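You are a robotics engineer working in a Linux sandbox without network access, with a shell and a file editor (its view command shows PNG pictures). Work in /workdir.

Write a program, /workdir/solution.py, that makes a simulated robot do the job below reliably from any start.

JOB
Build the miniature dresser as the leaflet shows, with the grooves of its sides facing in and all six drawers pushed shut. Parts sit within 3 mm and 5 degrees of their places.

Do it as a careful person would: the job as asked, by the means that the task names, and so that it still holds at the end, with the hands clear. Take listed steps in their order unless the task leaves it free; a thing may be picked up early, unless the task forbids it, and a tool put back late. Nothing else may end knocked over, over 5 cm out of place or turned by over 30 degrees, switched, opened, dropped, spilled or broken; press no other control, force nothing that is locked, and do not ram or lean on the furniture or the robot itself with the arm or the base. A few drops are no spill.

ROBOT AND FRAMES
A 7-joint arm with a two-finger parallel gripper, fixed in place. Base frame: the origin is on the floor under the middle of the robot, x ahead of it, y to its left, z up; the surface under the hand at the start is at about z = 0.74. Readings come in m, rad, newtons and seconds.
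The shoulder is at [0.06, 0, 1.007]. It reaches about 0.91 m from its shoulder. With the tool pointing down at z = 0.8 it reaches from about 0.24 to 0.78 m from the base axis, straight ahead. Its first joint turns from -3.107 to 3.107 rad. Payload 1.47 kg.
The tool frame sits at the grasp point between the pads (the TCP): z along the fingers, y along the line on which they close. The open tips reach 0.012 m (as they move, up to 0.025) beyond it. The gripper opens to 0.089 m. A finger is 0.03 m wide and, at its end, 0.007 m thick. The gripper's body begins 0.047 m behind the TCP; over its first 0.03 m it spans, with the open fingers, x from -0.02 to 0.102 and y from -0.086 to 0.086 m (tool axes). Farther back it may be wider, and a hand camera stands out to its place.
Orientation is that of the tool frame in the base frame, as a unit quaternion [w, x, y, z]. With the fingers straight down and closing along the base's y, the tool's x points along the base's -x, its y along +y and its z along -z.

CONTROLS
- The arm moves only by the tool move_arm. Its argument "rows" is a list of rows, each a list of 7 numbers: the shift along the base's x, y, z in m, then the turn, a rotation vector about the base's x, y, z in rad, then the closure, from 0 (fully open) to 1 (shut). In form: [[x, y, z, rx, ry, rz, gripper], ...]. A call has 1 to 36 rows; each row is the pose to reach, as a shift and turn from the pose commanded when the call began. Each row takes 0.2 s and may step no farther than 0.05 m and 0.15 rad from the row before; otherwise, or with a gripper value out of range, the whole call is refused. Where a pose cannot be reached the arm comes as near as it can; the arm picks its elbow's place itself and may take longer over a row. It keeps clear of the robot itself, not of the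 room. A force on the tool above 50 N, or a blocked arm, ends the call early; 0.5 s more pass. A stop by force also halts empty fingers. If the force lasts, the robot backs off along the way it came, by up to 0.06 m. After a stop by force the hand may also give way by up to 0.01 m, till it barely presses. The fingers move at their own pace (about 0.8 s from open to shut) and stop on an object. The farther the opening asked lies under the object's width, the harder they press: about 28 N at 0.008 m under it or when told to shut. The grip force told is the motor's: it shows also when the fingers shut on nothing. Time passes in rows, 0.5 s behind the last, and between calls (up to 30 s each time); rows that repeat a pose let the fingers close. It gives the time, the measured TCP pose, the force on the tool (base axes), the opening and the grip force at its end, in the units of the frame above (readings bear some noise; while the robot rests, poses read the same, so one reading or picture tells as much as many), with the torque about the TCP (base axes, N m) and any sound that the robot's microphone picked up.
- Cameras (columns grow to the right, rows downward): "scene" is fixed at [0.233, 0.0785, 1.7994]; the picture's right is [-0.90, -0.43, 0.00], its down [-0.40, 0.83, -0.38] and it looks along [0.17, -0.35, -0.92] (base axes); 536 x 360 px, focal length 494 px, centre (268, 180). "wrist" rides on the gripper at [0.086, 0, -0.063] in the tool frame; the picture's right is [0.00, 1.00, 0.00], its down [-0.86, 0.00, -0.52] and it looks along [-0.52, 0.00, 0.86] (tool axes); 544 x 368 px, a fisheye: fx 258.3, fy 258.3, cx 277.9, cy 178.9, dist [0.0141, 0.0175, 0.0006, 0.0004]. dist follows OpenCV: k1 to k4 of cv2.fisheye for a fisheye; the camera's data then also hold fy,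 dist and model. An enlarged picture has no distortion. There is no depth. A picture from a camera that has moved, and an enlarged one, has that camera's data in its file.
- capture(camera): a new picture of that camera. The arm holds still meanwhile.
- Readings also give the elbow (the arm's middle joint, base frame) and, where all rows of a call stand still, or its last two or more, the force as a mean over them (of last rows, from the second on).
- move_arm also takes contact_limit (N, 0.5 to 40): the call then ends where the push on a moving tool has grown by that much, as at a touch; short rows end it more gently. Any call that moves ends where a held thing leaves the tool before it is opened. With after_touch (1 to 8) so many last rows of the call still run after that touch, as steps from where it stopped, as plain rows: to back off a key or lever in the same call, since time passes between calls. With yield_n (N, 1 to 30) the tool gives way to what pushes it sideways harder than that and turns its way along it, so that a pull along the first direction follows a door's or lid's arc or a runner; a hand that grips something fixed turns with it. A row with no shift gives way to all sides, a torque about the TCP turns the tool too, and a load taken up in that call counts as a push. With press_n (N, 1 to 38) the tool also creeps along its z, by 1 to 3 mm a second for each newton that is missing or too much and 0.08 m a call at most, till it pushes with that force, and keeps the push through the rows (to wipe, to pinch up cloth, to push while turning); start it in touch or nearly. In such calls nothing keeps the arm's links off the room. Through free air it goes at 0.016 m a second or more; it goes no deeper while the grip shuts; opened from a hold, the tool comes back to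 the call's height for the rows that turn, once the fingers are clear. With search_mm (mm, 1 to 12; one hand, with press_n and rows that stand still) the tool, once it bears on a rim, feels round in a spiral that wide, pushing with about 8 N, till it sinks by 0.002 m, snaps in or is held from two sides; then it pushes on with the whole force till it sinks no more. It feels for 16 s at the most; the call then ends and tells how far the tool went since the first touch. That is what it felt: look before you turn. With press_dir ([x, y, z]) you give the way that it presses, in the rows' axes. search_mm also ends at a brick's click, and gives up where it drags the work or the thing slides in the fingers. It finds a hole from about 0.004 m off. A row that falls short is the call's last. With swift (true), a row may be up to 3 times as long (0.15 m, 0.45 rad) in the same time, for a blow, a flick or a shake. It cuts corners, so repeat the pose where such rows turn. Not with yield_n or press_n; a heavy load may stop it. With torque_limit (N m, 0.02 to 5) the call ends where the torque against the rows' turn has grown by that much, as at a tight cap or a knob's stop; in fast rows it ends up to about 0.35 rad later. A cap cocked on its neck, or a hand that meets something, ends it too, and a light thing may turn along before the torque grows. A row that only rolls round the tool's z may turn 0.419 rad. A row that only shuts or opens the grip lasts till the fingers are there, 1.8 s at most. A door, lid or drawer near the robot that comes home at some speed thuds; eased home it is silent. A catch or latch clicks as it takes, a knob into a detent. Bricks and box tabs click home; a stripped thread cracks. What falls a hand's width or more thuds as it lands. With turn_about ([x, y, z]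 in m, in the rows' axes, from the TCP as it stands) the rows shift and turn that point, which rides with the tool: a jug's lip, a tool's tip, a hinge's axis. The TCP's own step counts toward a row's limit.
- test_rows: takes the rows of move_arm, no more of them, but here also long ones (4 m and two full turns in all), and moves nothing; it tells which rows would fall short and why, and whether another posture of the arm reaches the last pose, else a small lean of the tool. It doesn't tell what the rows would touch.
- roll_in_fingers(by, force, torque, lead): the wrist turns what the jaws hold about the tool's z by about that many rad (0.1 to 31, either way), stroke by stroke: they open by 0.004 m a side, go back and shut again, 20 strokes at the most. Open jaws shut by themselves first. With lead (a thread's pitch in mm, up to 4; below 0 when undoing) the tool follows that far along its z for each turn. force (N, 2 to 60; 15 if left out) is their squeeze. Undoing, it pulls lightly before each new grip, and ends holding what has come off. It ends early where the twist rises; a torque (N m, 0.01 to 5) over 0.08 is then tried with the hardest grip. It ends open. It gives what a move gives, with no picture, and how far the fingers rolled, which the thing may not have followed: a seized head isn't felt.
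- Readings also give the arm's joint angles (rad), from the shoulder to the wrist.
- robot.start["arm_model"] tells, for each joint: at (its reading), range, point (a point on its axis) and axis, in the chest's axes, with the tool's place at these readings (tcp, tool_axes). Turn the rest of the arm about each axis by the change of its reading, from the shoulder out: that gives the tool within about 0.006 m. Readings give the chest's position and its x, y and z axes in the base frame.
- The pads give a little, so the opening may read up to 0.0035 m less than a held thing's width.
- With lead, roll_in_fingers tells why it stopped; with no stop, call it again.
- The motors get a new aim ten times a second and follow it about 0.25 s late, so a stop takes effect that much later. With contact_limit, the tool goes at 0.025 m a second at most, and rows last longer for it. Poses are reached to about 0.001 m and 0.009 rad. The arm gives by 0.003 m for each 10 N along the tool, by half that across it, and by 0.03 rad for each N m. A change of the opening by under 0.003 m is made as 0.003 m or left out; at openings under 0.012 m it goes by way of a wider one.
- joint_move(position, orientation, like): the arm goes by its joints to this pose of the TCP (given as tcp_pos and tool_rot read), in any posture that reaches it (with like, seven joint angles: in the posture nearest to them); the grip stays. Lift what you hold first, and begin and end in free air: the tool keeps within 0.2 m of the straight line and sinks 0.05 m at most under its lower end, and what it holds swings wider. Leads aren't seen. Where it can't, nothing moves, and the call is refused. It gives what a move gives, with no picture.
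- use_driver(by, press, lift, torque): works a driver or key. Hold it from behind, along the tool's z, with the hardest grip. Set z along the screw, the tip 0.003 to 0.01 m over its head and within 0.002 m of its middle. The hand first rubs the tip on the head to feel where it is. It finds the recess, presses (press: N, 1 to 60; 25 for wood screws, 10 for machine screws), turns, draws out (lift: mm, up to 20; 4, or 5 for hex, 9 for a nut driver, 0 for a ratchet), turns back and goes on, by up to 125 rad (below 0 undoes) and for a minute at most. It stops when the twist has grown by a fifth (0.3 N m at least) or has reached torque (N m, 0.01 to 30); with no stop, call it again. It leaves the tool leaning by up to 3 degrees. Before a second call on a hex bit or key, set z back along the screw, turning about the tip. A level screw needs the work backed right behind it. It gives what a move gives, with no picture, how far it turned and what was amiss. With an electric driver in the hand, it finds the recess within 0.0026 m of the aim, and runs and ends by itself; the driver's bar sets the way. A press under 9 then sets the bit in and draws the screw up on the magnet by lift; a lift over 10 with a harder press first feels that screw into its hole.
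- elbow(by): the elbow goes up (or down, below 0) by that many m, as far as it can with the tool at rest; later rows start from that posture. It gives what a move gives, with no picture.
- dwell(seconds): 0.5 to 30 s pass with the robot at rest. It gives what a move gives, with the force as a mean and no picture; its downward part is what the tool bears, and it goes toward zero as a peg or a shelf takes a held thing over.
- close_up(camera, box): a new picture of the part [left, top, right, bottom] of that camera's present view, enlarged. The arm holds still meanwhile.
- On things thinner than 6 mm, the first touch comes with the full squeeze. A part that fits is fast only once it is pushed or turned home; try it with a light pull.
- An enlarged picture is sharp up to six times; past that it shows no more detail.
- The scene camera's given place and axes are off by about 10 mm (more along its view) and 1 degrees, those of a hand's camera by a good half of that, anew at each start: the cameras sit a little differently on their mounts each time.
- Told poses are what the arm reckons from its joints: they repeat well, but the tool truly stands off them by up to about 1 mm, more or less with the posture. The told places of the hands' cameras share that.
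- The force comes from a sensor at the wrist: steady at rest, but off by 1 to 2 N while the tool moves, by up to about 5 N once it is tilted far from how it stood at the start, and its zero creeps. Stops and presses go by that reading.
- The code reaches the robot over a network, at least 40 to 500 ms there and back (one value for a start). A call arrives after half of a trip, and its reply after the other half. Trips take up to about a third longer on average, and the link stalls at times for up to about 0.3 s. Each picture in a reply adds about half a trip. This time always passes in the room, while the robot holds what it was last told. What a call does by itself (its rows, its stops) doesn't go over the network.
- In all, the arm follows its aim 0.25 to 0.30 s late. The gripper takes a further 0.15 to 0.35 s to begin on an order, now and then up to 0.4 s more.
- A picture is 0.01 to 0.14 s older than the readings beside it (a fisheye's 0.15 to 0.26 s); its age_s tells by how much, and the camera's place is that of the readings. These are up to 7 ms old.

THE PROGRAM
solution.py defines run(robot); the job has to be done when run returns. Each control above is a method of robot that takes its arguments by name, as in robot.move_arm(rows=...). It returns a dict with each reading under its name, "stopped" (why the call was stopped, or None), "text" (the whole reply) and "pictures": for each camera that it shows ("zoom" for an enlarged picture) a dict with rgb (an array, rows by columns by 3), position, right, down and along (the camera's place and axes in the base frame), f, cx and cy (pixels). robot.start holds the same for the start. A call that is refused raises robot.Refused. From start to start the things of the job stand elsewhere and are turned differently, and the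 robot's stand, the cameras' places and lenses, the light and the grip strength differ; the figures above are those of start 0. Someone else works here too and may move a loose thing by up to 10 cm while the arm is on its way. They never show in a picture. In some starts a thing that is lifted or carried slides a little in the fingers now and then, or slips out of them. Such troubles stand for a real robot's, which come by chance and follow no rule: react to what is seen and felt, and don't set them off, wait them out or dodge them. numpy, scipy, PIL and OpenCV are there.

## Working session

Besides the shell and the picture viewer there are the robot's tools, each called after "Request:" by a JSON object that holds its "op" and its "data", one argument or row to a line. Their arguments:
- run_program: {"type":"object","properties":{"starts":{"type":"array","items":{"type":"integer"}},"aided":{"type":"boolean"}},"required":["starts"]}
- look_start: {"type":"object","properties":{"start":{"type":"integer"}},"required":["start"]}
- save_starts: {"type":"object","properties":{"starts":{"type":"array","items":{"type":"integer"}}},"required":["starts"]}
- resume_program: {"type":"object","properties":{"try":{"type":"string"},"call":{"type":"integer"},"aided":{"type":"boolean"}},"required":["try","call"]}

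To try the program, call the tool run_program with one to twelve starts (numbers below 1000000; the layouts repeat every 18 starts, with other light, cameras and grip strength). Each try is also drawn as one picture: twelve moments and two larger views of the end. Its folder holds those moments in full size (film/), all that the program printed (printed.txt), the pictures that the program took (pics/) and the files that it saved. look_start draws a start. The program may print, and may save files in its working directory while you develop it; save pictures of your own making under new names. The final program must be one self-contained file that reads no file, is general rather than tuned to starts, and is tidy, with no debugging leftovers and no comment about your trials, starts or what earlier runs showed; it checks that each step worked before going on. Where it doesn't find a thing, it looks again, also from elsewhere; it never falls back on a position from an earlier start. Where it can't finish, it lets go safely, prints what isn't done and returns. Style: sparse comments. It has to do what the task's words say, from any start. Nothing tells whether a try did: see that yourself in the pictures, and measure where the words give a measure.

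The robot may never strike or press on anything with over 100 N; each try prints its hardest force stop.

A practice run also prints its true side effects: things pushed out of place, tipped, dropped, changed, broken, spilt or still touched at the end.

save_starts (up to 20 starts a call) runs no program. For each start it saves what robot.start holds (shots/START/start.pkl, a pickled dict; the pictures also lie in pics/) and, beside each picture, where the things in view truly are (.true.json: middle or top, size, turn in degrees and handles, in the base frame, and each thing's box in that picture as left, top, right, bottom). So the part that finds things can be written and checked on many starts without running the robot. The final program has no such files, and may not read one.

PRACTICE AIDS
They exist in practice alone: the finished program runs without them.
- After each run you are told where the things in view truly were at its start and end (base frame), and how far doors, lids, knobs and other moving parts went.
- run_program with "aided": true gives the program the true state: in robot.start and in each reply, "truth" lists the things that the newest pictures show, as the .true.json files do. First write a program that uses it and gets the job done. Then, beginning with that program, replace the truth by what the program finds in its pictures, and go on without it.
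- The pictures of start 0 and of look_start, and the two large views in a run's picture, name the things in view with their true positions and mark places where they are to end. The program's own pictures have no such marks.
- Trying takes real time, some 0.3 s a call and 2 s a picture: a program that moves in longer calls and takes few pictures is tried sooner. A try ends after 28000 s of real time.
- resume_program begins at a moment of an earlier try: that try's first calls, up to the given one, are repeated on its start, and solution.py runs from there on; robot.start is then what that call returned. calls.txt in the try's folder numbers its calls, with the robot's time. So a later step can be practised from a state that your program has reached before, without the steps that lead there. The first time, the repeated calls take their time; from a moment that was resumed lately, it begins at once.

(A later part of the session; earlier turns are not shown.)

```bash
cd /workdir && cat src/70_job.py
```

```text
# ---------------------------------------------------------------- the job

class Builder(Planner):
    """Takes the parts and fits them. `place` is the dresser's pose as the last picture had it, which cancels the
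    errors of the arm and the camera."""

    def __init__(self, robot):
        super().__init__(robot)
        self.pick, self.lost, self.place, self.done = None, None, self.site, set()

    # ------------------------------------------------------------ taking and setting down

    def sight(self, part):
        """Measures a loose part from close by. False if it lies otherwise than was thought."""
        view, was, kind = self.arm.look_at(part.corners, 11), part.pose, part.kind
        if kind.thin and abs(was[2, 2]) > 0.8:
            fit = self.study(part, view, frame(was[:3, :3], part.centre), (1.5, 3, 0.6, 4, 0.3, 3))
        else:
            fit = widen(lambda sigma: self.measure(part, [view], sigma),
                        (3, 3, 1.5, 2, 2, 3), (0.62, 0.08, (5, 5, 5, 9, 9, 5)))
        part.pose = fit.pose
        if fit.support < (0.45 if self.likeness(part, [view]) > 0.25 else 0.65):
            part.pose = was
            raise Trouble(f"the {kind.name} isn't where it was")
        if kind.name in ("side", "drawer") and not self.identify(part, [view], 8):
            return False
        part.pose = fit.pose
        return np.abs(part.corners - apply(was, kind.bulk.corners)).max() < 6 * MM

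    def approach(self, pick):
        """Brings the open hand before a part and aims it by sight. False if the pick has to be planned anew."""
        self.pick, pick.part.pose = pick, pick.pose
        self.travel(pick.tool @ shift(z=-STANDOFF), pick.joints)
        self.arm.grip(pick.grasp.width + 2 * pick.room)
        if not self.sight(pick.part):
            return False
        part = pick.part
        if part.kind.name in RACKED and abs(part.pose[2, 2]) > 0.99 and part.corners[:, 2].min() < self.board + 3 * MM:
            self.stands.append(Part(part.kind, part.pose))
        pick.aim(part.pose)
        return True

    def take(self, pick):
        if ready := self.approach(pick):
            self.grab(pick, *pick.legs())
        return ready

    def drag(self, pick, motions, goal):
        """Presses the fingertips on a flat part and slides it by these motions to the goal."""
        arm = self.arm
        if not self.approach(pick):
            return
        missed = arm.move((pick.tool @ shift(z=-12), 6), (pick.tool @ shift(z=5), 1), touch=3)
        if not missed:
            arm.move(*[(arm.aim, 1)] * 4, *((m @ arm.aim, 3) for m in motions), press_n=7, press_dir=[0, 0, -1])
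            pick.part.pose = goal
        arm.go(arm.pose @ shift(z=-STANDOFF), 8)
        if missed:
            raise Trouble(f"the fingers didn't meet the {pick.part.kind.name}")

    def grab(self, pick, *legs):
        """Goes in along these legs, grips and lifts."""
        arm, start = self.arm, self.arm.aim
        if arm.move(*legs, touch=6):
            arm.grip(max(0.0, pick.grasp.width - 9))
            if self.gripping():
                self.held = pick.part
                self.hold = pick.hold = inv(arm.pose) @ legs[-1][0] @ inv(pick.grasp.pose)
                arm.go(shift(z=25) @ arm.aim, 5)
                self.check_hold(10)
                return
            arm.grip(pick.grasp.width + 2 * pick.room)
        arm.go(start, 8)
        raise Trouble(f"the fingers didn't get hold of the {pick.part.kind.name}")

    def scoop(self, slot, pick):
        """Lays a flat rail over the top's front edge, then tilts it up with one finger and takes it by its faces."""
        part, lift = pick.part, shift(z=-6.5)
        self.set_down(self.site @ LEDGE)
        pick = self.pick = self.choose([Pick(part, self.site @ SCOOPED, grasp, 6, 0) for grasp in SLANTED],
                                       lambda p: self.way_in(slot, part, p.grasp, 0))
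        if not pick:
            raise Trouble("it can't be reached from below")
        self.arm.grip(pick.grasp.width + 2 * pick.room)
        self.travel(lift @ pick.tool @ shift(z=-STANDOFF), pick.joints)
        if not self.locate(self.arm.look_at(part.corners, 40), slot):
            raise Trouble("the dresser isn't where it was")
        pick.aim(self.place @ SCOOPED)
        self.grab(pick, (lift @ pick.tool @ shift(z=-30), 8), (lift @ pick.tool, 3), (pick.tool, 2))

    def gripping(self):
        return abs(self.arm.opening - self.pick.grasp.width) < 2.4

    def in_hand(self, view, sigma):
        """Fits the held part. A pose that would leave nothing of it between the pads counts for nothing."""
        fit = self.study(self.held, view, view.tool @ shift(z=12), sigma)
        x, _, z = apply(inv(view.tool) @ fit.pose, self.held.kind.shape.skin).T / MM
        if not np.any((np.abs(x) < 17) & (z < tip(view.opening) + 1.5)):
            fit.support = fit.evidence = 0.0
        return fit

    def lowered(self, hold, way):
        """A hold after a slide of this many mm down between the pads."""
        return shift(*(-way * self.arm.pose[2, :3] * [1, 0, 1])) @ hold

    def slid(self, view, hold):
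        """The best fit for a held part that has slid from this hold."""
        part, fits = self.held, []
        for way in (7, 14, 21, 28):
            part.pose = view.tool @ self.lowered(hold, way)
            part.pose = self.in_hand(view, (4, 1, 3, 1, 0.5 if part.kind.thin else 3, 1)).pose
            fits.append(self.in_hand(view, (1, 1, 1, 1, 0.5, 1)))
        return max(fits, key=lambda f: f.evidence)

    def measure_hold(self, margin, hanging=True):
        """Measures how the held part sits in the fingers. Gives the picture if that shows it."""
        part, kind, pick = self.held, self.held.kind, self.pick
        view = self.arm.look_at(apply(self.arm.pose @ self.hold, kind.shape.corners), margin)
        # An edge-on view tells little, so each such fit starts from the hold as it was taken, lest errors add up.
        hold = pick.hold if kind.thin else self.hold
        part.pose = view.tool @ hold
        doubts = [(1, 1, 2, 1, 0.8, 1), (0.7, 0.08, (3, 1, 4, 1, 2, 1))] if kind.thin else [
            (0.8, 0.4, 0.7, 0.4, 0.6, 0.6), (0.85, 0.03, (2, 0.4, 2, 0.6, 3, 1)), (0.58, 0.08, (7, 0.5, 7, 1, 10, 1.5))]
        fit = widen(lambda sigma: self.in_hand(view, sigma), *doubts)
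        if hanging and fit.support < 0.6:
            other = self.slid(view, hold)
            if other.support > fit.support + (0.04 if kind.thin else 0.1) and other.evidence > fit.evidence + 2:
                fit, pick.hold, pick.slid = other, inv(view.tool) @ other.pose, True
        if fit.support > 0.35:
            self.hold = inv(view.tool) @ fit.pose
        part.pose = view.tool @ self.hold
        return view if fit.support > 0.35 else None

    def check_hold(self, margin, hanging=True):
        """Makes sure of the held part. A thin one that has slid can't be measured well enough, and is taken anew."""
        view, kind = self.measure_hold(margin, hanging), self.held.kind
        if not view or not self.gripping():
            raise Trouble(f"the {kind.name} isn't seen in the fingers")
        if kind.thin and self.pick.slid:
            raise Trouble(f"the {kind.name} has slid in the fingers")
        return view

    def let_go(self, way=None):
        """Opens the fingers and draws back, along the tool or by this shift."""
        arm, part, self.held = self.arm, self.held, None
        part.pose = arm.pose @ self.hold
        arm.grip(self.pick.grasp.width + 8)
        arm.go(arm.aim @ shift(z=-STANDOFF) if way is None else way @ arm.aim, 8)

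    def set_down(self, pose, seed=None, doubt=0, nudges=(0,)):
        """Lowers the held part to this pose, or by `doubt` mm more, until it touches. Where it touches early, as on
        the top of a rack, it is tried farther across by each of the nudges (mm)."""
        arm, tool = self.arm, pose @ inv(self.hold)
        if np.any(np.greater(gap(arm.pose, tool), (27, 5))):
            way = self.strain([shift(z=25) @ tool, tool])
            if not way and seed is None:
                raise Trouble("the place is out of reach")
            self.travel(shift(z=25) @ tool, way.joints if way else seed)
            self.measure_hold(10)
            tool = pose @ inv(self.hold)
        heights, shape = np.minimum((16, 5), (arm.pose - tool)[2, 3] / MM), self.held.kind.shape
        for nudge in nudges:
            aside = shift(*(nudge * pose[:3, np.argmin(shape.high - shape.low)])) @ tool
            if nudge:
                arm.go(shift(z=4) @ arm.aim, 2)
            arm.move(*((shift(z=z) @ aside, 4) for z in heights), (shift(z=-1.5 - doubt) @ aside, 1), touch=4)
            if (arm.pose - tool)[2, 3] < 7 * MM:
                break
        self.let_go()

    def put_back(self):
        """Returns the held part to its rack, or to where it lay. One that isn't seen may hang lower than it did."""
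        pick = self.pick
        if not self.measure_hold(10) and not pick.slid:
            self.hold = self.lowered(pick.hold, 25)
        if pick.rack:
            self.set_down(*pick.rack, doubt=30, nudges=(0, 2, -2, 4, -4))
        else:
            self.set_down(pick.pose, pick.joints, doubt=30)

    def make_room(self, slot):
        """Moves a part to a free place, to take it better or to get it out of the way."""
        wanted = [p for p in self.loose if p.kind is slot.kind]
        centres = [p.centre for p in wanted] + [(self.site @ slot.approach)[:3, 3]]
        blockers = self.blockers(slot, slot.kind.grasps[0])

        def rank(part):
            return 0.05 * part.moves - (part in blockers) + min(norm(part.centre - c) for c in centres)

        movable = [p for p in self.loose if p in wanted + blockers or p.kind.name == "drawer"]
        for part in sorted((p for p in movable if wanted and p.kind.name != "back" and rank(p) < 0.2), key=rank):
            if found := self.plan_move(slot, part):
                if self.take(found[0]):
                    part.moves += 1
                    self.set_down(found[1])
                return
            if found := part in wanted and self.plan_drag(part, HANDLES.get(part.kind.name, FLAT)):
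                part.moves += 1
                self.drag(*found)
                return
        raise Trouble(f"no {slot.kind.name} can be brought to its place")

    # ------------------------------------------------------------ fitting

    def locate(self, view, slot):
        """Takes the dresser's pose from a view. False if the view doesn't show it."""
        fit = self.match(view, slot)
        shown = fit.support > (0.36 if gap(fit.pose, self.place)[0] < 2 else 0.47)
        if shown:
            self.place = fit.pose
            self.follow(fit.pose)
        return shown

    def tool_for(self, pose):
        return self.place @ pose @ inv(self.hold)

    def outward(self, slot, distance):
        return shift(*(self.site[:3, :3] @ slot.out * distance))

    def standing(self, slot):
        """How far each corner of the held part stands out from its seat (mm)."""
        corners, pose = slot.kind.shape.corners, inv(self.place) @ self.arm.pose @ self.hold
        return (apply(pose, corners) - apply(slot.seat, corners)) @ slot.out / MM

    def gauge(self, slot, hanging):
        """Measures the held part and the dresser in one picture. False if it doesn't show the dresser."""
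        return self.locate(self.check_hold(20, hanging=hanging), slot)

    def line_up(self, slot):
        for first in (True, False, False, False):
            if not self.gauge(slot, hanging=first) and first:
                raise Trouble("the dresser isn't where it was")
            goal = self.tool_for(slot.at(slot.stroke + 2.5))
            length, angle = gap(self.arm.pose, goal)
            self.arm.move((goal, 3), touch=6)
            early = self.standing(slot).min() - slot.stroke
            if self.arm.stopped and not slot.slides and early > 6:
                self.hold = self.pick.hold = self.lowered(self.hold, early)
                self.pick.slid = True
            elif length < 2.5 and angle < 1.2:
                return

    def feed(self, slot, nudge, *legs):
        self.arm.move(*((self.tool_for(nudge @ slot.at(out)), pace) for out, pace in legs), touch=5)
        self.gauge(slot, hanging=False)
        return self.standing(slot)

    def back_out(self, slot, clear):
        """Draws the held part straight out, till it is this far (mm) from engaging."""
        self.arm.go(self.outward(slot, max(0.0, slot.stroke + clear - self.standing(slot).min())) @ self.arm.aim, 2.5)

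    def push_in(self, slot, stop):
        """Lines the held part up and feeds it in, backing out for another try where it catches."""
        for nudge in slot.nudges:
            self.line_up(slot)
            if slot.slides:
                out = self.feed(slot, nudge, (slot.stroke + 1.5, 1), (slot.stroke - 7, 1))
                if out.mean() < slot.stroke - 3.5:
                    out = self.feed(slot, nudge, (stop, 2))
            else:
                out = self.feed(slot, nudge, (slot.stroke + 1.5, 1), (slot.stroke - 5, 1), (2, 2.5), (-1.5, 1))
            if out.max() < (stop + 9 if slot.slides else 3 if slot.kind.thin else slot.stroke - 5):
                return out.mean()
            self.back_out(slot, 4)
        raise Trouble("it doesn't go in")

    def shut(self, slot, out):
        """Pushes a shelf or drawer home with the fingertips, one each side of the knob."""
        arm, opening = self.arm, 22
        # The higher a drawer lies, the farther the back leans away behind it until `snug` has been at it.
        height, overlap, end = (9, 0, -0.028 * slot.seat[2, 3] / MM) if slot.kind.name == "drawer" else (-1, 3, 0.3)
        for lean in (18, 15, 24):
            tips = shift(0, -24, height) @ DOWN @ turn("y", -lean) @ shift(15, 0, overlap - tip(opening))
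            ready, near, flush, home = (self.place @ slot.at(d) @ tips for d in (out + 18, out + 3, min(out, 3), end))
            if way := self.strain([ready, home]):
                arm.grip(opening)
                self.travel(ready, way.joints)
                arm.move((near, 5), (flush, 2.5), (home, 1), touch=9)
                arm.go(shift(z=42) @ self.outward(slot, 28) @ arm.aim, 10)
                arm.grip(72)
                return
        raise Trouble("the fingers can't reach it to push it shut")

    def snug(self):
        """Drawers drag their shelves in, which tips the back in its groove. One fingertip draws it upright again."""
        arm, opening, slot = self.arm, 80, SLOTS[3]
        tips = min((shift(0, 25.2, 66) @ turn("x", -11) @ shift(y=-opening / 2) @ turn("z", side) @ DOWN
                    @ shift(z=-tip(opening)) for side in (90, 270)), key=lambda t: gap(arm.aim, self.site @ t)[1])
        behind = shift(y=7) @ tips
        if way := self.strain([self.site @ behind @ shift(z=-STANDOFF), self.site @ tips]):
            arm.grip(opening)
            self.travel(self.site @ behind @ shift(z=-STANDOFF), way.joints)
            if self.locate(arm.look_at(self.base.corners, 50), slot):
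                if arm.move((self.place @ behind, 5), touch=4):
                    arm.move((self.place @ tips, 1), touch=4)
                    arm.go(self.place @ behind, 3)
                arm.go(arm.aim @ shift(z=-STANDOFF), 8)

    def spot(self, part, view):
        """The pose of a fitted part in the dresser's frame, if the view shows it in or before its place."""
        slot, kind, was = part.slot, part.kind, part.pose
        if slot.slides:
            guesses = [(0, kind.front, (0.4, 4, 0.25, 0.3, 0.3, 0.5))]
            guesses += [(out, kind.bulk, (0.6, 5, 0.8, 2, 0.5, 1.5)) for out in (12, 24, 36)]
        else:
            guesses = [(0, kind.bulk, (1, 1.5, 1.5, 1.5, 1, 1)), (slot.stroke / 2, kind.bulk, (3, 3, 5, 3, 3, 2))]
        for out, shape, sigma in guesses:
            part.pose = self.place @ slot.at(out)
            fit = self.measure(part, [view], sigma, shape)
            part.pose = was
            if fit.support > (0.6 if out else 0.48) and (slot.slides or fit.balance > 0.33):
                return inv(self.place) @ fit.pose
        return None

    def examine(self, part):
        """How far a fitted part stands out of its place (mm), and whether it sits well. Doubt gets a second look."""
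        slot, middle, verdicts = part.slot, part.kind.shape.middle, []
        looks = [(), (0, 20, -20), (-35, 35, -60, 60)]
        for sides in looks[1:] if part.kind.thin else looks:
            if sides and not self.visit(self.vantage(part.centre, 230, side, 12) for side in sides):
                continue
            view = self.arm.look_at(apply(self.site @ slot.seat, part.kind.bulk.corners), 22)
            seen = self.spot(part, view) if self.locate(view, slot) else None
            if seen is not None:
                offset, angle = (apply(seen, middle) - apply(slot.seat, middle)) / MM, gap(seen, slot.seat)[1]
                out = offset @ slot.out
                sits = -3.2 < out < 2.3 and norm(offset - out * slot.out) < 2.5 and angle < 4
                part.pose = self.site @ (slot.seat if sits and angle < 0.8 else seen)
                verdicts.append((out, sits))
                if sits or slot.slides or len(verdicts) > 1:
                    break
        if not verdicts:
            self.lost = part
            raise Trouble("it isn't seen in its place")
        return verdicts[-1]

    def confirm(self, part):
        """Checks a fitted part. One that slides is pushed again if need be; any other is then taken anew."""
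        slot = part.slot
        self.done.discard(slot)
        out, sits = self.examine(part)
        for _ in range(2):
            if slot.slides and out > 1.5:
                self.shut(slot, out)
                out, sits = self.examine(part)
        if not sits:
            part.slot = slot if slot.slides else None
            raise Trouble("it doesn't sit in its place")
        self.done.add(slot)

    def install(self, slot):
        part = self.held
        way = self.way_in(slot, part, Grasp(inv(self.hold), self.pick.grasp.width), -3)
        if not way:
            raise Trouble("it can't be fitted as it is held")
        self.place = self.site
        self.travel(self.tool_for(slot.approach), way.joints)
        try:
            out = self.push_in(slot, way.stop)
        except (Trouble, self.robot.Refused):
            self.back_out(slot, 18)
            raise
        part.slot = slot
        self.let_go(self.outward(slot, 38) if slot.slides else None)
        if slot.slides:
            self.shut(slot, out)
        part.pose = self.site @ slot.seat

    # ------------------------------------------------------------ the steps

    def step(self, slot):
        """Does the next thing that this slot needs."""
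        wanted = [p for p in self.loose if p.kind is slot.kind]
        if fitted := [p for p in self.parts if p.slot is slot]:
            self.confirm(fitted[0])
        elif pick := self.plan(slot, wanted):
            if self.take(pick):
                self.install(slot)
        elif pick := slot.name == "rail" and self.plan_flat(wanted):
            if self.take(pick):
                self.scoop(slot, pick)
                self.install(slot)
        elif pick := self.plan_rack(wanted):
            if self.take(pick):
                self.put_back()
        else:
            self.make_room(slot)

    def recover(self, slot):
        """Puts back what is still held, and looks again where things may have changed."""
        pick, centre = self.pick, self.arm.pose[:3, 3]
        if self.held and self.gripping():
            self.failed.append(pick.tool)
            self.put_back()
            centre = pick.part.centre
        elif pick and not self.held:
            self.failed.append(pick.tool)
        lost, self.held, self.lost, self.pick = self.held or self.lost, None, None, None
        count = len(self.parts) + (not any(p.kind is slot.kind and p.slot in (None, slot) for p in self.parts))
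        if lost:
            self.parts.remove(lost)
        self.review(count, centre)
        self.find_dresser(slot)
        if lost and lost.kind is slot.kind and self.lacking(slot.kind) and len(self.parts) < count:
            lost.slot, lost.pose = slot, self.site @ slot.seat
            self.parts.append(lost)

    def fill(self, slot):
        self.pick, self.failed, self.setbacks, troubled = None, [], 0, False
        for _ in range(20):
            try:
                if troubled:
                    self.recover(slot)
                troubled = False
                self.step(slot)
            except (Trouble, self.robot.Refused) as trouble:
                print(f"{slot.name}: {trouble}")
                self.setbacks, troubled = self.setbacks + 1, True
            if slot in self.done or self.setbacks > 6:
                break
        if slot not in self.done:
            raise Trouble(f"the {slot.name} couldn't be fitted")

    def prepare(self):
        for last in (False, False, True):
            try:
                self.find_base()
                self.calibrate()
                break
            except Trouble:
                if last:
                    raise
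        self.review(len(SLOTS))
        self.note_racks()

    def assemble(self):
        """Fills the slots in the leaflet's order, then checks the drawers once more from the front."""
        for slot in SLOTS:
            if slot not in self.done:
                self.fill(slot)
        with contextlib.suppress(Trouble):
            self.snug()
        self.visit(self.vantage(apply(self.site, np.array([0, -27, 45]) * MM), 220, side, 12) for side in (0, 20, -20))
        for slot in SLOTS:
            if slot.kind.name == "drawer":
                self.fill(slot)

    def build(self):
        self.prepare()
        self.assemble()

    def withdraw(self):
        """Sets down what is still held, and takes the hand well clear."""
        if self.held and self.gripping():
            try:
                self.put_back()
            except Trouble:
                if self.held:
                    self.arm.move((shift(z=-350) @ self.arm.aim, 5), touch=4)
                    self.let_go()
        self.held = None
        self.overlook(self.base.centre, 380)


def run(robot):
    builder = Builder(robot)
    for task in (builder.build, builder.withdraw):
        try:
            task()
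        except (Trouble, robot.Refused) as trouble:
            print(f"Stopped: {trouble}.")
    undone = [slot.name for slot in SLOTS if slot not in builder.done]
    print(f"Not done: {', '.join(undone)}." if undone else "The dresser is built and its drawers are shut.")
```

```bash
cd /workdir && cat src/10_geom.py src/40_arm.py
```

```text
"""Builds the miniature dresser: finds each part in pictures, fits it by sight and touch, and checks it."""
import collections
import contextlib
import copy
import itertools

import cv2
import numpy as np
from scipy.optimize import least_squares
from scipy.spatial import ConvexHull, cKDTree
from scipy.spatial.transform import Rotation
from scipy.stats import theilslopes

MM = 0.001
DEG = np.pi / 180
inv = np.linalg.inv
norm = np.linalg.norm


# ---------------------------------------------------------------- frames

def frame(rot=None, pos=(0, 0, 0)):
    m = np.eye(4)
    if rot is not None:
        m[:3, :3] = rot
    m[:3, 3] = pos
    return m


def shift(x=0.0, y=0.0, z=0.0):
    """A translation given in mm."""
    return frame(pos=(x * MM, y * MM, z * MM))


def turn(axis, degrees):
    return frame(Rotation.from_euler(axis, degrees, degrees=True).as_matrix())


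def twist(d):
    return frame(cv2.Rodrigues(np.array(d[3:6], float))[0], d[:3])


def rotvec(m):
    return Rotation.from_matrix(m[:3, :3]).as_rotvec()


def apply(m, points):
    return points @ m[:3, :3].T + m[:3, 3]


def gap(a, b):
    """Distance (mm) and angle (degrees) between two poses."""
    d = inv(a) @ b
    return norm(d[:3, 3]) / MM, norm(rotvec(d)) / DEG


def level(m):
    return frame(pos=m[:3, 3]) @ turn("z", np.arctan2(m[1, 0], m[0, 0]) / DEG)


def spread(*values):
    """Three lengths in mm and three angles in degrees, as a vector in m and rad."""
    return np.array(values, float) * np.repeat([MM, DEG], 3)


# ---------------------------------------------------------------- solids

class Solid:
    """A convex solid through a row of polygons (mm)."""

    def __init__(self, rings):
        rings = np.array(rings, float) * MM
        self.points = rings.reshape(-1, 3)
        self.edges = np.array([(r[i - 1], r[i]) for r in rings for i in range(len(r))]
                              + [pair for a, b in zip(rings, rings[1:]) for pair in zip(a, b)])
        self.planes = np.unique(ConvexHull(self.points).equations.round(7), axis=0)

    def depth(self, points):
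        """Negative inside; outside it is a lower bound of the distance."""
        return (points @ self.planes[:, :3].T + self.planes[:, 3]).max(axis=-1)

    def span(self, eye, points, grow):
        """Where each ray from the eye (0) to its point (1) enters and leaves the solid."""
        room = grow - self.planes[:, :3] @ eye - self.planes[:, 3]
        rate = (points - eye) @ self.planes[:, :3].T
        t = room / np.where(np.abs(rate) < 1e-12, 1e-12, rate)
        return np.where(rate <= -1e-12, t, 0).max(axis=1), np.where(rate > -1e-12, t, 1).min(axis=1).clip(None, 1)


def pm(width, middle=0.0):
    return middle - width / 2, middle + width / 2


def loft(axis, *sections):
    """A solid through rectangles, each given by its place along the axis and its two other ranges."""
    return Solid([[np.insert(np.array([u[i], v[j]], float), axis, at) for i, j in ((0, 0), (1, 0), (1, 1), (0, 1))]
                  for at, u, v in sections])


def box(x, y, z):
    return loft(2, (z[0], x, y), (z[1], x, y))


def lathe(height, *sections):
    """A round solid along y, from pairs of place and radius."""
    angles = np.arange(18) * 20 * DEG
    return Solid([np.c_[r * np.cos(angles), y + 0 * angles, height + r * np.sin(angles)] for y, r in sections])


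class Body:
    """Convex solids less holes."""

    def __init__(self, solids, holes=()):
        self.solids, self.holes = list(solids), list(holes)
        self.corners = np.vstack([s.points for s in self.solids])
        self.low, self.high = self.corners.min(axis=0), self.corners.max(axis=0)
        self.middle = (self.low + self.high) / 2
        self.radius = norm(self.corners - self.middle, axis=1).max()

    def distance(self, points):
        """A lower bound of the points' least distance from the solids, in mm."""
        near = points[((points > self.low - 0.03) & (points < self.high + 0.03)).all(axis=1)]
        return min(30.0, *(s.depth(near).min() / MM for s in self.solids)) if len(near) else 30.0

    def contains(self, points):
        inside = np.any([s.depth(points) < 1e-7 for s in self.solids], axis=0)
        for hole in self.holes:
            inside &= hole.depth(points) > 1e-6
        return inside

    def hides(self, eye, points):
        """Which points this body hides from the eye (all in its own frame)."""
        hidden = np.zeros(len(points), bool)
        cuts = [h.span(eye, points, 0.05 * MM) for h in self.holes]
        for solid in self.solids:
            a, b = solid.span(eye, points, -0.05 * MM)
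            inside = b - a
            for c, d in cuts:
                inside = inside - (np.minimum(b, d) - np.maximum(a, c)).clip(0)
            hidden |= inside > 1e-4
        return hidden


class Shape(Body):
    """A body with short edge pieces for matching against pictures, and surface points for clearance."""

    def __init__(self, solids, holes=()):
        super().__init__(solids, holes)
        segments = np.vstack([s.edges for s in self.solids + self.holes])
        lengths = norm(segments[:, 1] - segments[:, 0], axis=1)
        counts = np.ceil(lengths / MM - 1e-6).astype(int)
        edge = np.repeat(np.arange(len(counts)), counts)
        rank = np.concatenate([np.arange(n) for n in counts])
        share = (rank + 0.5) / counts[edge]
        along = (segments[edge, 1] - segments[edge, 0]) / lengths[edge, None]
        points = segments[edge, 0] + along * (share * lengths[edge])[:, None]
        u = np.cross(along, [0.36, 0.48, 0.8])
        u /= norm(u, axis=1)[:, None]
        angles = np.arange(90) * 4 * DEG + 0.05
        around = u[:, None] * np.cos(angles)[:, None] + np.cross(along, u)[:, None] * np.sin(angles)[:, None]
        wood = self.contains(points[:, None] + 0.08 * MM * around)
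        bend = np.abs(wood.mean(axis=1) - 0.5) * 360
        keep = (bend > 15) & (bend < 170)
        keep &= np.isin(np.arange(len(keep)), np.unique(points.round(6), axis=0, return_index=True)[1])
        self.points, self.along, self.around, self.wood = points[keep], along[keep], around[keep], wood[keep]
        self.rank, self.bend, self.length = (rank - counts[edge] // 2)[keep], bend[keep], lengths[edge][keep] / MM
        self.group, self.stress = np.abs(self.along).argmax(axis=1), np.ones(3)
        grid = np.stack(np.meshgrid(*(np.linspace(a, b, 2 + int((b - a) / (6 * MM)))
                                      for a, b in zip(self.low, self.high))), axis=-1).reshape(-1, 3)
        self.skin = np.vstack([self.corners, self.points[self.rank % 4 == 0], grid[self.contains(grid)]])
        core = np.random.default_rng(0).uniform(self.low + 1.5 * MM, self.high - 1.5 * MM, (400, 3))
        self.core = core[self.contains(core)][:120]

    def stressed(self, *stress):
        """The same shape, with its edges along x, y and z counting by these factors."""
        other = copy.copy(self)
        other.stress = np.array(stress)
        return other


# ---------------------------------------------------------------- the arm

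class Trouble(Exception):
    """A step didn't work out; the caller looks again and retries."""


class Chain:
    """The arm's kinematics, for choosing postures."""

    def __init__(self, start):
        model = start["arm_model"]
        chest = frame(np.transpose(start["chest axes"]), start["chest position"])
        self.at, (self.low, self.high) = np.array(model["at"]), np.transpose(model["range"])
        self.points, self.axes = apply(chest, np.array(model["point"])), np.array(model["axis"]) @ chest[:3, :3].T
        self.axes /= norm(self.axes, axis=1)[:, None]
        self.tool = chest @ frame(Rotation.from_matrix(np.transpose(model["tool_axes"])).as_matrix(), model["tcp"])
        self.shoulder = self.points[0]

    def forward(self, joints):
        m, points, axes = np.eye(4), [], []
        for point, axis, angle in zip(self.points, self.axes, joints - self.at):
            points.append(apply(m, point))
            axes.append(m[:3, :3] @ axis)
            rot = cv2.Rodrigues(axis * angle)[0]
            m = m @ frame(rot, point - rot @ point)
        return m @ self.tool, np.array(points), np.array(axes)

    def solve(self, goal, seed):
        """Joints for the pose, with the elbow as upright as the limits allow; None if out of reach."""
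        low, high = self.low + 0.1, self.high - 0.1
        # The arm bridges the small gap in its wrist's roll by itself, with a swing of the elbow.
        low[3], low[6], high[6] = 0.62, -3.19, 3.19
        q, lean = np.clip(seed, low, high), 0.004 * np.array([0, 0, 1, 0, 0.5, 0, 0])
        for _ in range(40):
            pose, points, axes = self.forward(q)
            miss = np.r_[goal[:3, 3] - pose[:3, 3], 0.3 * cv2.Rodrigues(goal[:3, :3] @ pose[:3, :3].T)[0][:, 0]]
            rates = np.vstack([np.cross(axes, pose[:3, 3] - points).T, 0.3 * axes.T, np.diag(lean)])
            wanted, free = np.r_[miss, -lean * q], np.ones(7, bool)
            for _ in range(3):
                j = rates * free
                d = np.linalg.solve(j.T @ j + 1e-4 * np.eye(7), j.T @ wanted)
                stuck = free & ((q <= low) & (d < 0) | (q >= high) & (d > 0))
                if not stuck.any():
                    break
                free &= ~stuck
            q = np.clip(q + d * min(1.0, 0.5 / max(np.abs(d).max(), 1e-9)), low, high)
            if np.abs(d).max() < 3e-3:
                break
        near_body = q[0] > 1.8 and q[1] > 0.75
        return q if norm(miss) < 2 * MM and abs(q[2]) < 1.3 and not near_body else None

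    def postures(self, goal):
        wrist = goal[:3, 3] - 0.25 * goal[:3, 2] - self.shoulder
        if norm(wrist) > 0.75:
            return []
        seed = np.array([np.arctan2(wrist[1], wrist[0]), 0, 0, 1.6, 0, 1.5, 0])
        x = self.forward(seed)[0][:3, :3].T @ goal[:3, 0]
        roll = np.arctan2(x[1], x[0])
        rolls = [roll] if abs(roll) < 2.4 else [roll, roll - np.sign(roll) * 2 * np.pi]
        found = [self.solve(goal, np.r_[seed[:6], r]) for r in rolls]
        return sorted((q for q in found if q is not None), key=lambda q: abs(q[2]) + 0.5 * abs(q[6]))

    def line(self, first, last, shares):
        """The tool's poses on the direct way between two postures."""
        return [self.forward(first + s * (last - first))[0] for s in shares]

    def sweep(self, first, last):
        """The poses between the ends of that way, a row apart at the most."""
        shares = np.linspace(0, 1, 21)
        poses = self.line(first, last, shares)
        rows = np.cumsum([0] + [max(np.divide(gap(a, b), (40, 7.6))) for a, b in zip(poses, poses[1:])])
        return self.line(first, last, np.interp(np.linspace(0, rows[-1], int(rows[-1]) + 2), rows, shares)[1:-1])


def apart(a, b):
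    """How much two postures differ, leaving aside turns of two joints that cancel each other."""
    d = a - b
    return np.abs([d[0] + d[2], d[1], d[3], d[5], d[4] + d[6]]).max()


def between(a, b, share):
    rot = cv2.Rodrigues(rotvec(b @ inv(a)) * share)[0]
    return frame(rot @ a[:3, :3], a[:3, 3] + (b[:3, 3] - a[:3, 3]) * share)


class Arm:
    def __init__(self, robot):
        self.robot, self.chain = robot, Chain(robot.start)
        self.closure, self.mount, self.lens = 0.0, np.eye(4), View(robot.start["pictures"]["wrist"])
        self.read(robot.start)
        self.aim = self.pose

    def read(self, reply):
        w, x, y, z = reply["tool_rot"]
        self.pose = frame(Rotation.from_quat([x, y, z, w]).as_matrix(), reply["tcp_pos"])
        self.opening, self.joints = reply["gripper_width"] / MM, np.array(reply["joint angles"])
        self.stopped = reply["stopped"]

    def move(self, *legs, touch=None, **options):
        """Straight moves; a leg is (pose, mm for each row). True if the last pose was reached."""
        path, last = [], self.aim
        for goal, pace in legs:
            length, angle = gap(last, goal)
            count = max(1, int(np.ceil(max(length / pace, angle / min(8.4, max(1.0, 0.4 * pace))))))
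            path += [between(last, goal, (k + 1) / count) for k in range(count)]
            last = goal
        options |= {"contact_limit": float(touch)} if touch else {}
        while path:
            part = list(itertools.takewhile(lambda p: gap(self.aim, p)[1] < 150, path[:36]))
            path = path[len(part):]
            rows = [[*(p[:3, 3] - self.aim[:3, 3]), *rotvec(p @ inv(self.aim)), self.closure] for p in part]
            self.read(self.robot.move_arm(rows=np.array(rows).tolist(), **options))
            self.aim = part[-1]
            length, angle = gap(self.aim, self.pose)
            if self.stopped or length > 5 or angle > 2.5:
                self.aim = self.pose
                return False
        return True

    def go(self, goal, pace=30):
        """A straight move through free air, made good once if it falls short."""
        if not self.move((goal, pace)) and (self.stopped or not self.move((goal, pace))):
            raise Trouble(f"the arm didn't get there ({self.stopped or 'out of reach'})")

    def grip(self, opening):
        self.closure = float(np.clip(1 - opening / 88.9, 0, 1))
        self.move((self.aim, 1))

    def repose(self, joints):
        """Takes up the posture nearest to these joints, with the tool's pose unchanged."""
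        x, y, z, w = Rotation.from_matrix(self.aim[:3, :3]).as_quat().tolist()
        try:
            self.read(self.robot.joint_move(position=self.aim[:3, 3].tolist(), orientation=[w, x, y, z],
                                            like=joints.tolist()))
        except self.robot.Refused:
            return
        if self.stopped:
            self.aim = self.pose
            raise Trouble(f"the arm was stopped ({self.stopped})")

    def view(self, picture):
        view = View(picture, self.pose, self.opening)
        view.pose = view.mounted(self.mount)
        return view

    def settle(self):
        self.read(self.robot.dwell(seconds=0.5))
        length, angle = gap(self.aim, self.pose)
        if length > 1.2 or angle > 0.7:
            self.aim = self.pose

    def zoom(self, middle, half):
        half = np.minimum(np.clip(half, 46, 170), np.minimum(middle, self.lens.size - middle))
        area = np.rint(np.r_[middle - half, middle + half]).astype(int).tolist()
        return self.view(self.robot.close_up(camera="wrist", box=area)["pictures"]["zoom"])

    def look(self):
        """A wide picture of what lies before the wrist camera."""
        self.settle()
        return self.zoom(self.lens.centre, 135)

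    def look_at(self, points, margin=6):
        """An enlarged wrist picture of these points, with a margin in mm."""
        self.settle()
        seen = apply(inv(self.pose @ self.mount @ CAMERA), points)
        pixels = self.lens.pixels(seen).clip([4, 4], self.lens.size - [5, 24])
        return self.zoom((pixels.min(axis=0) + pixels.max(axis=0)) / 2,
                         np.ptp(pixels, axis=0).max() / 2 + self.lens.f * margin * MM / norm(seen, axis=1).min())
```

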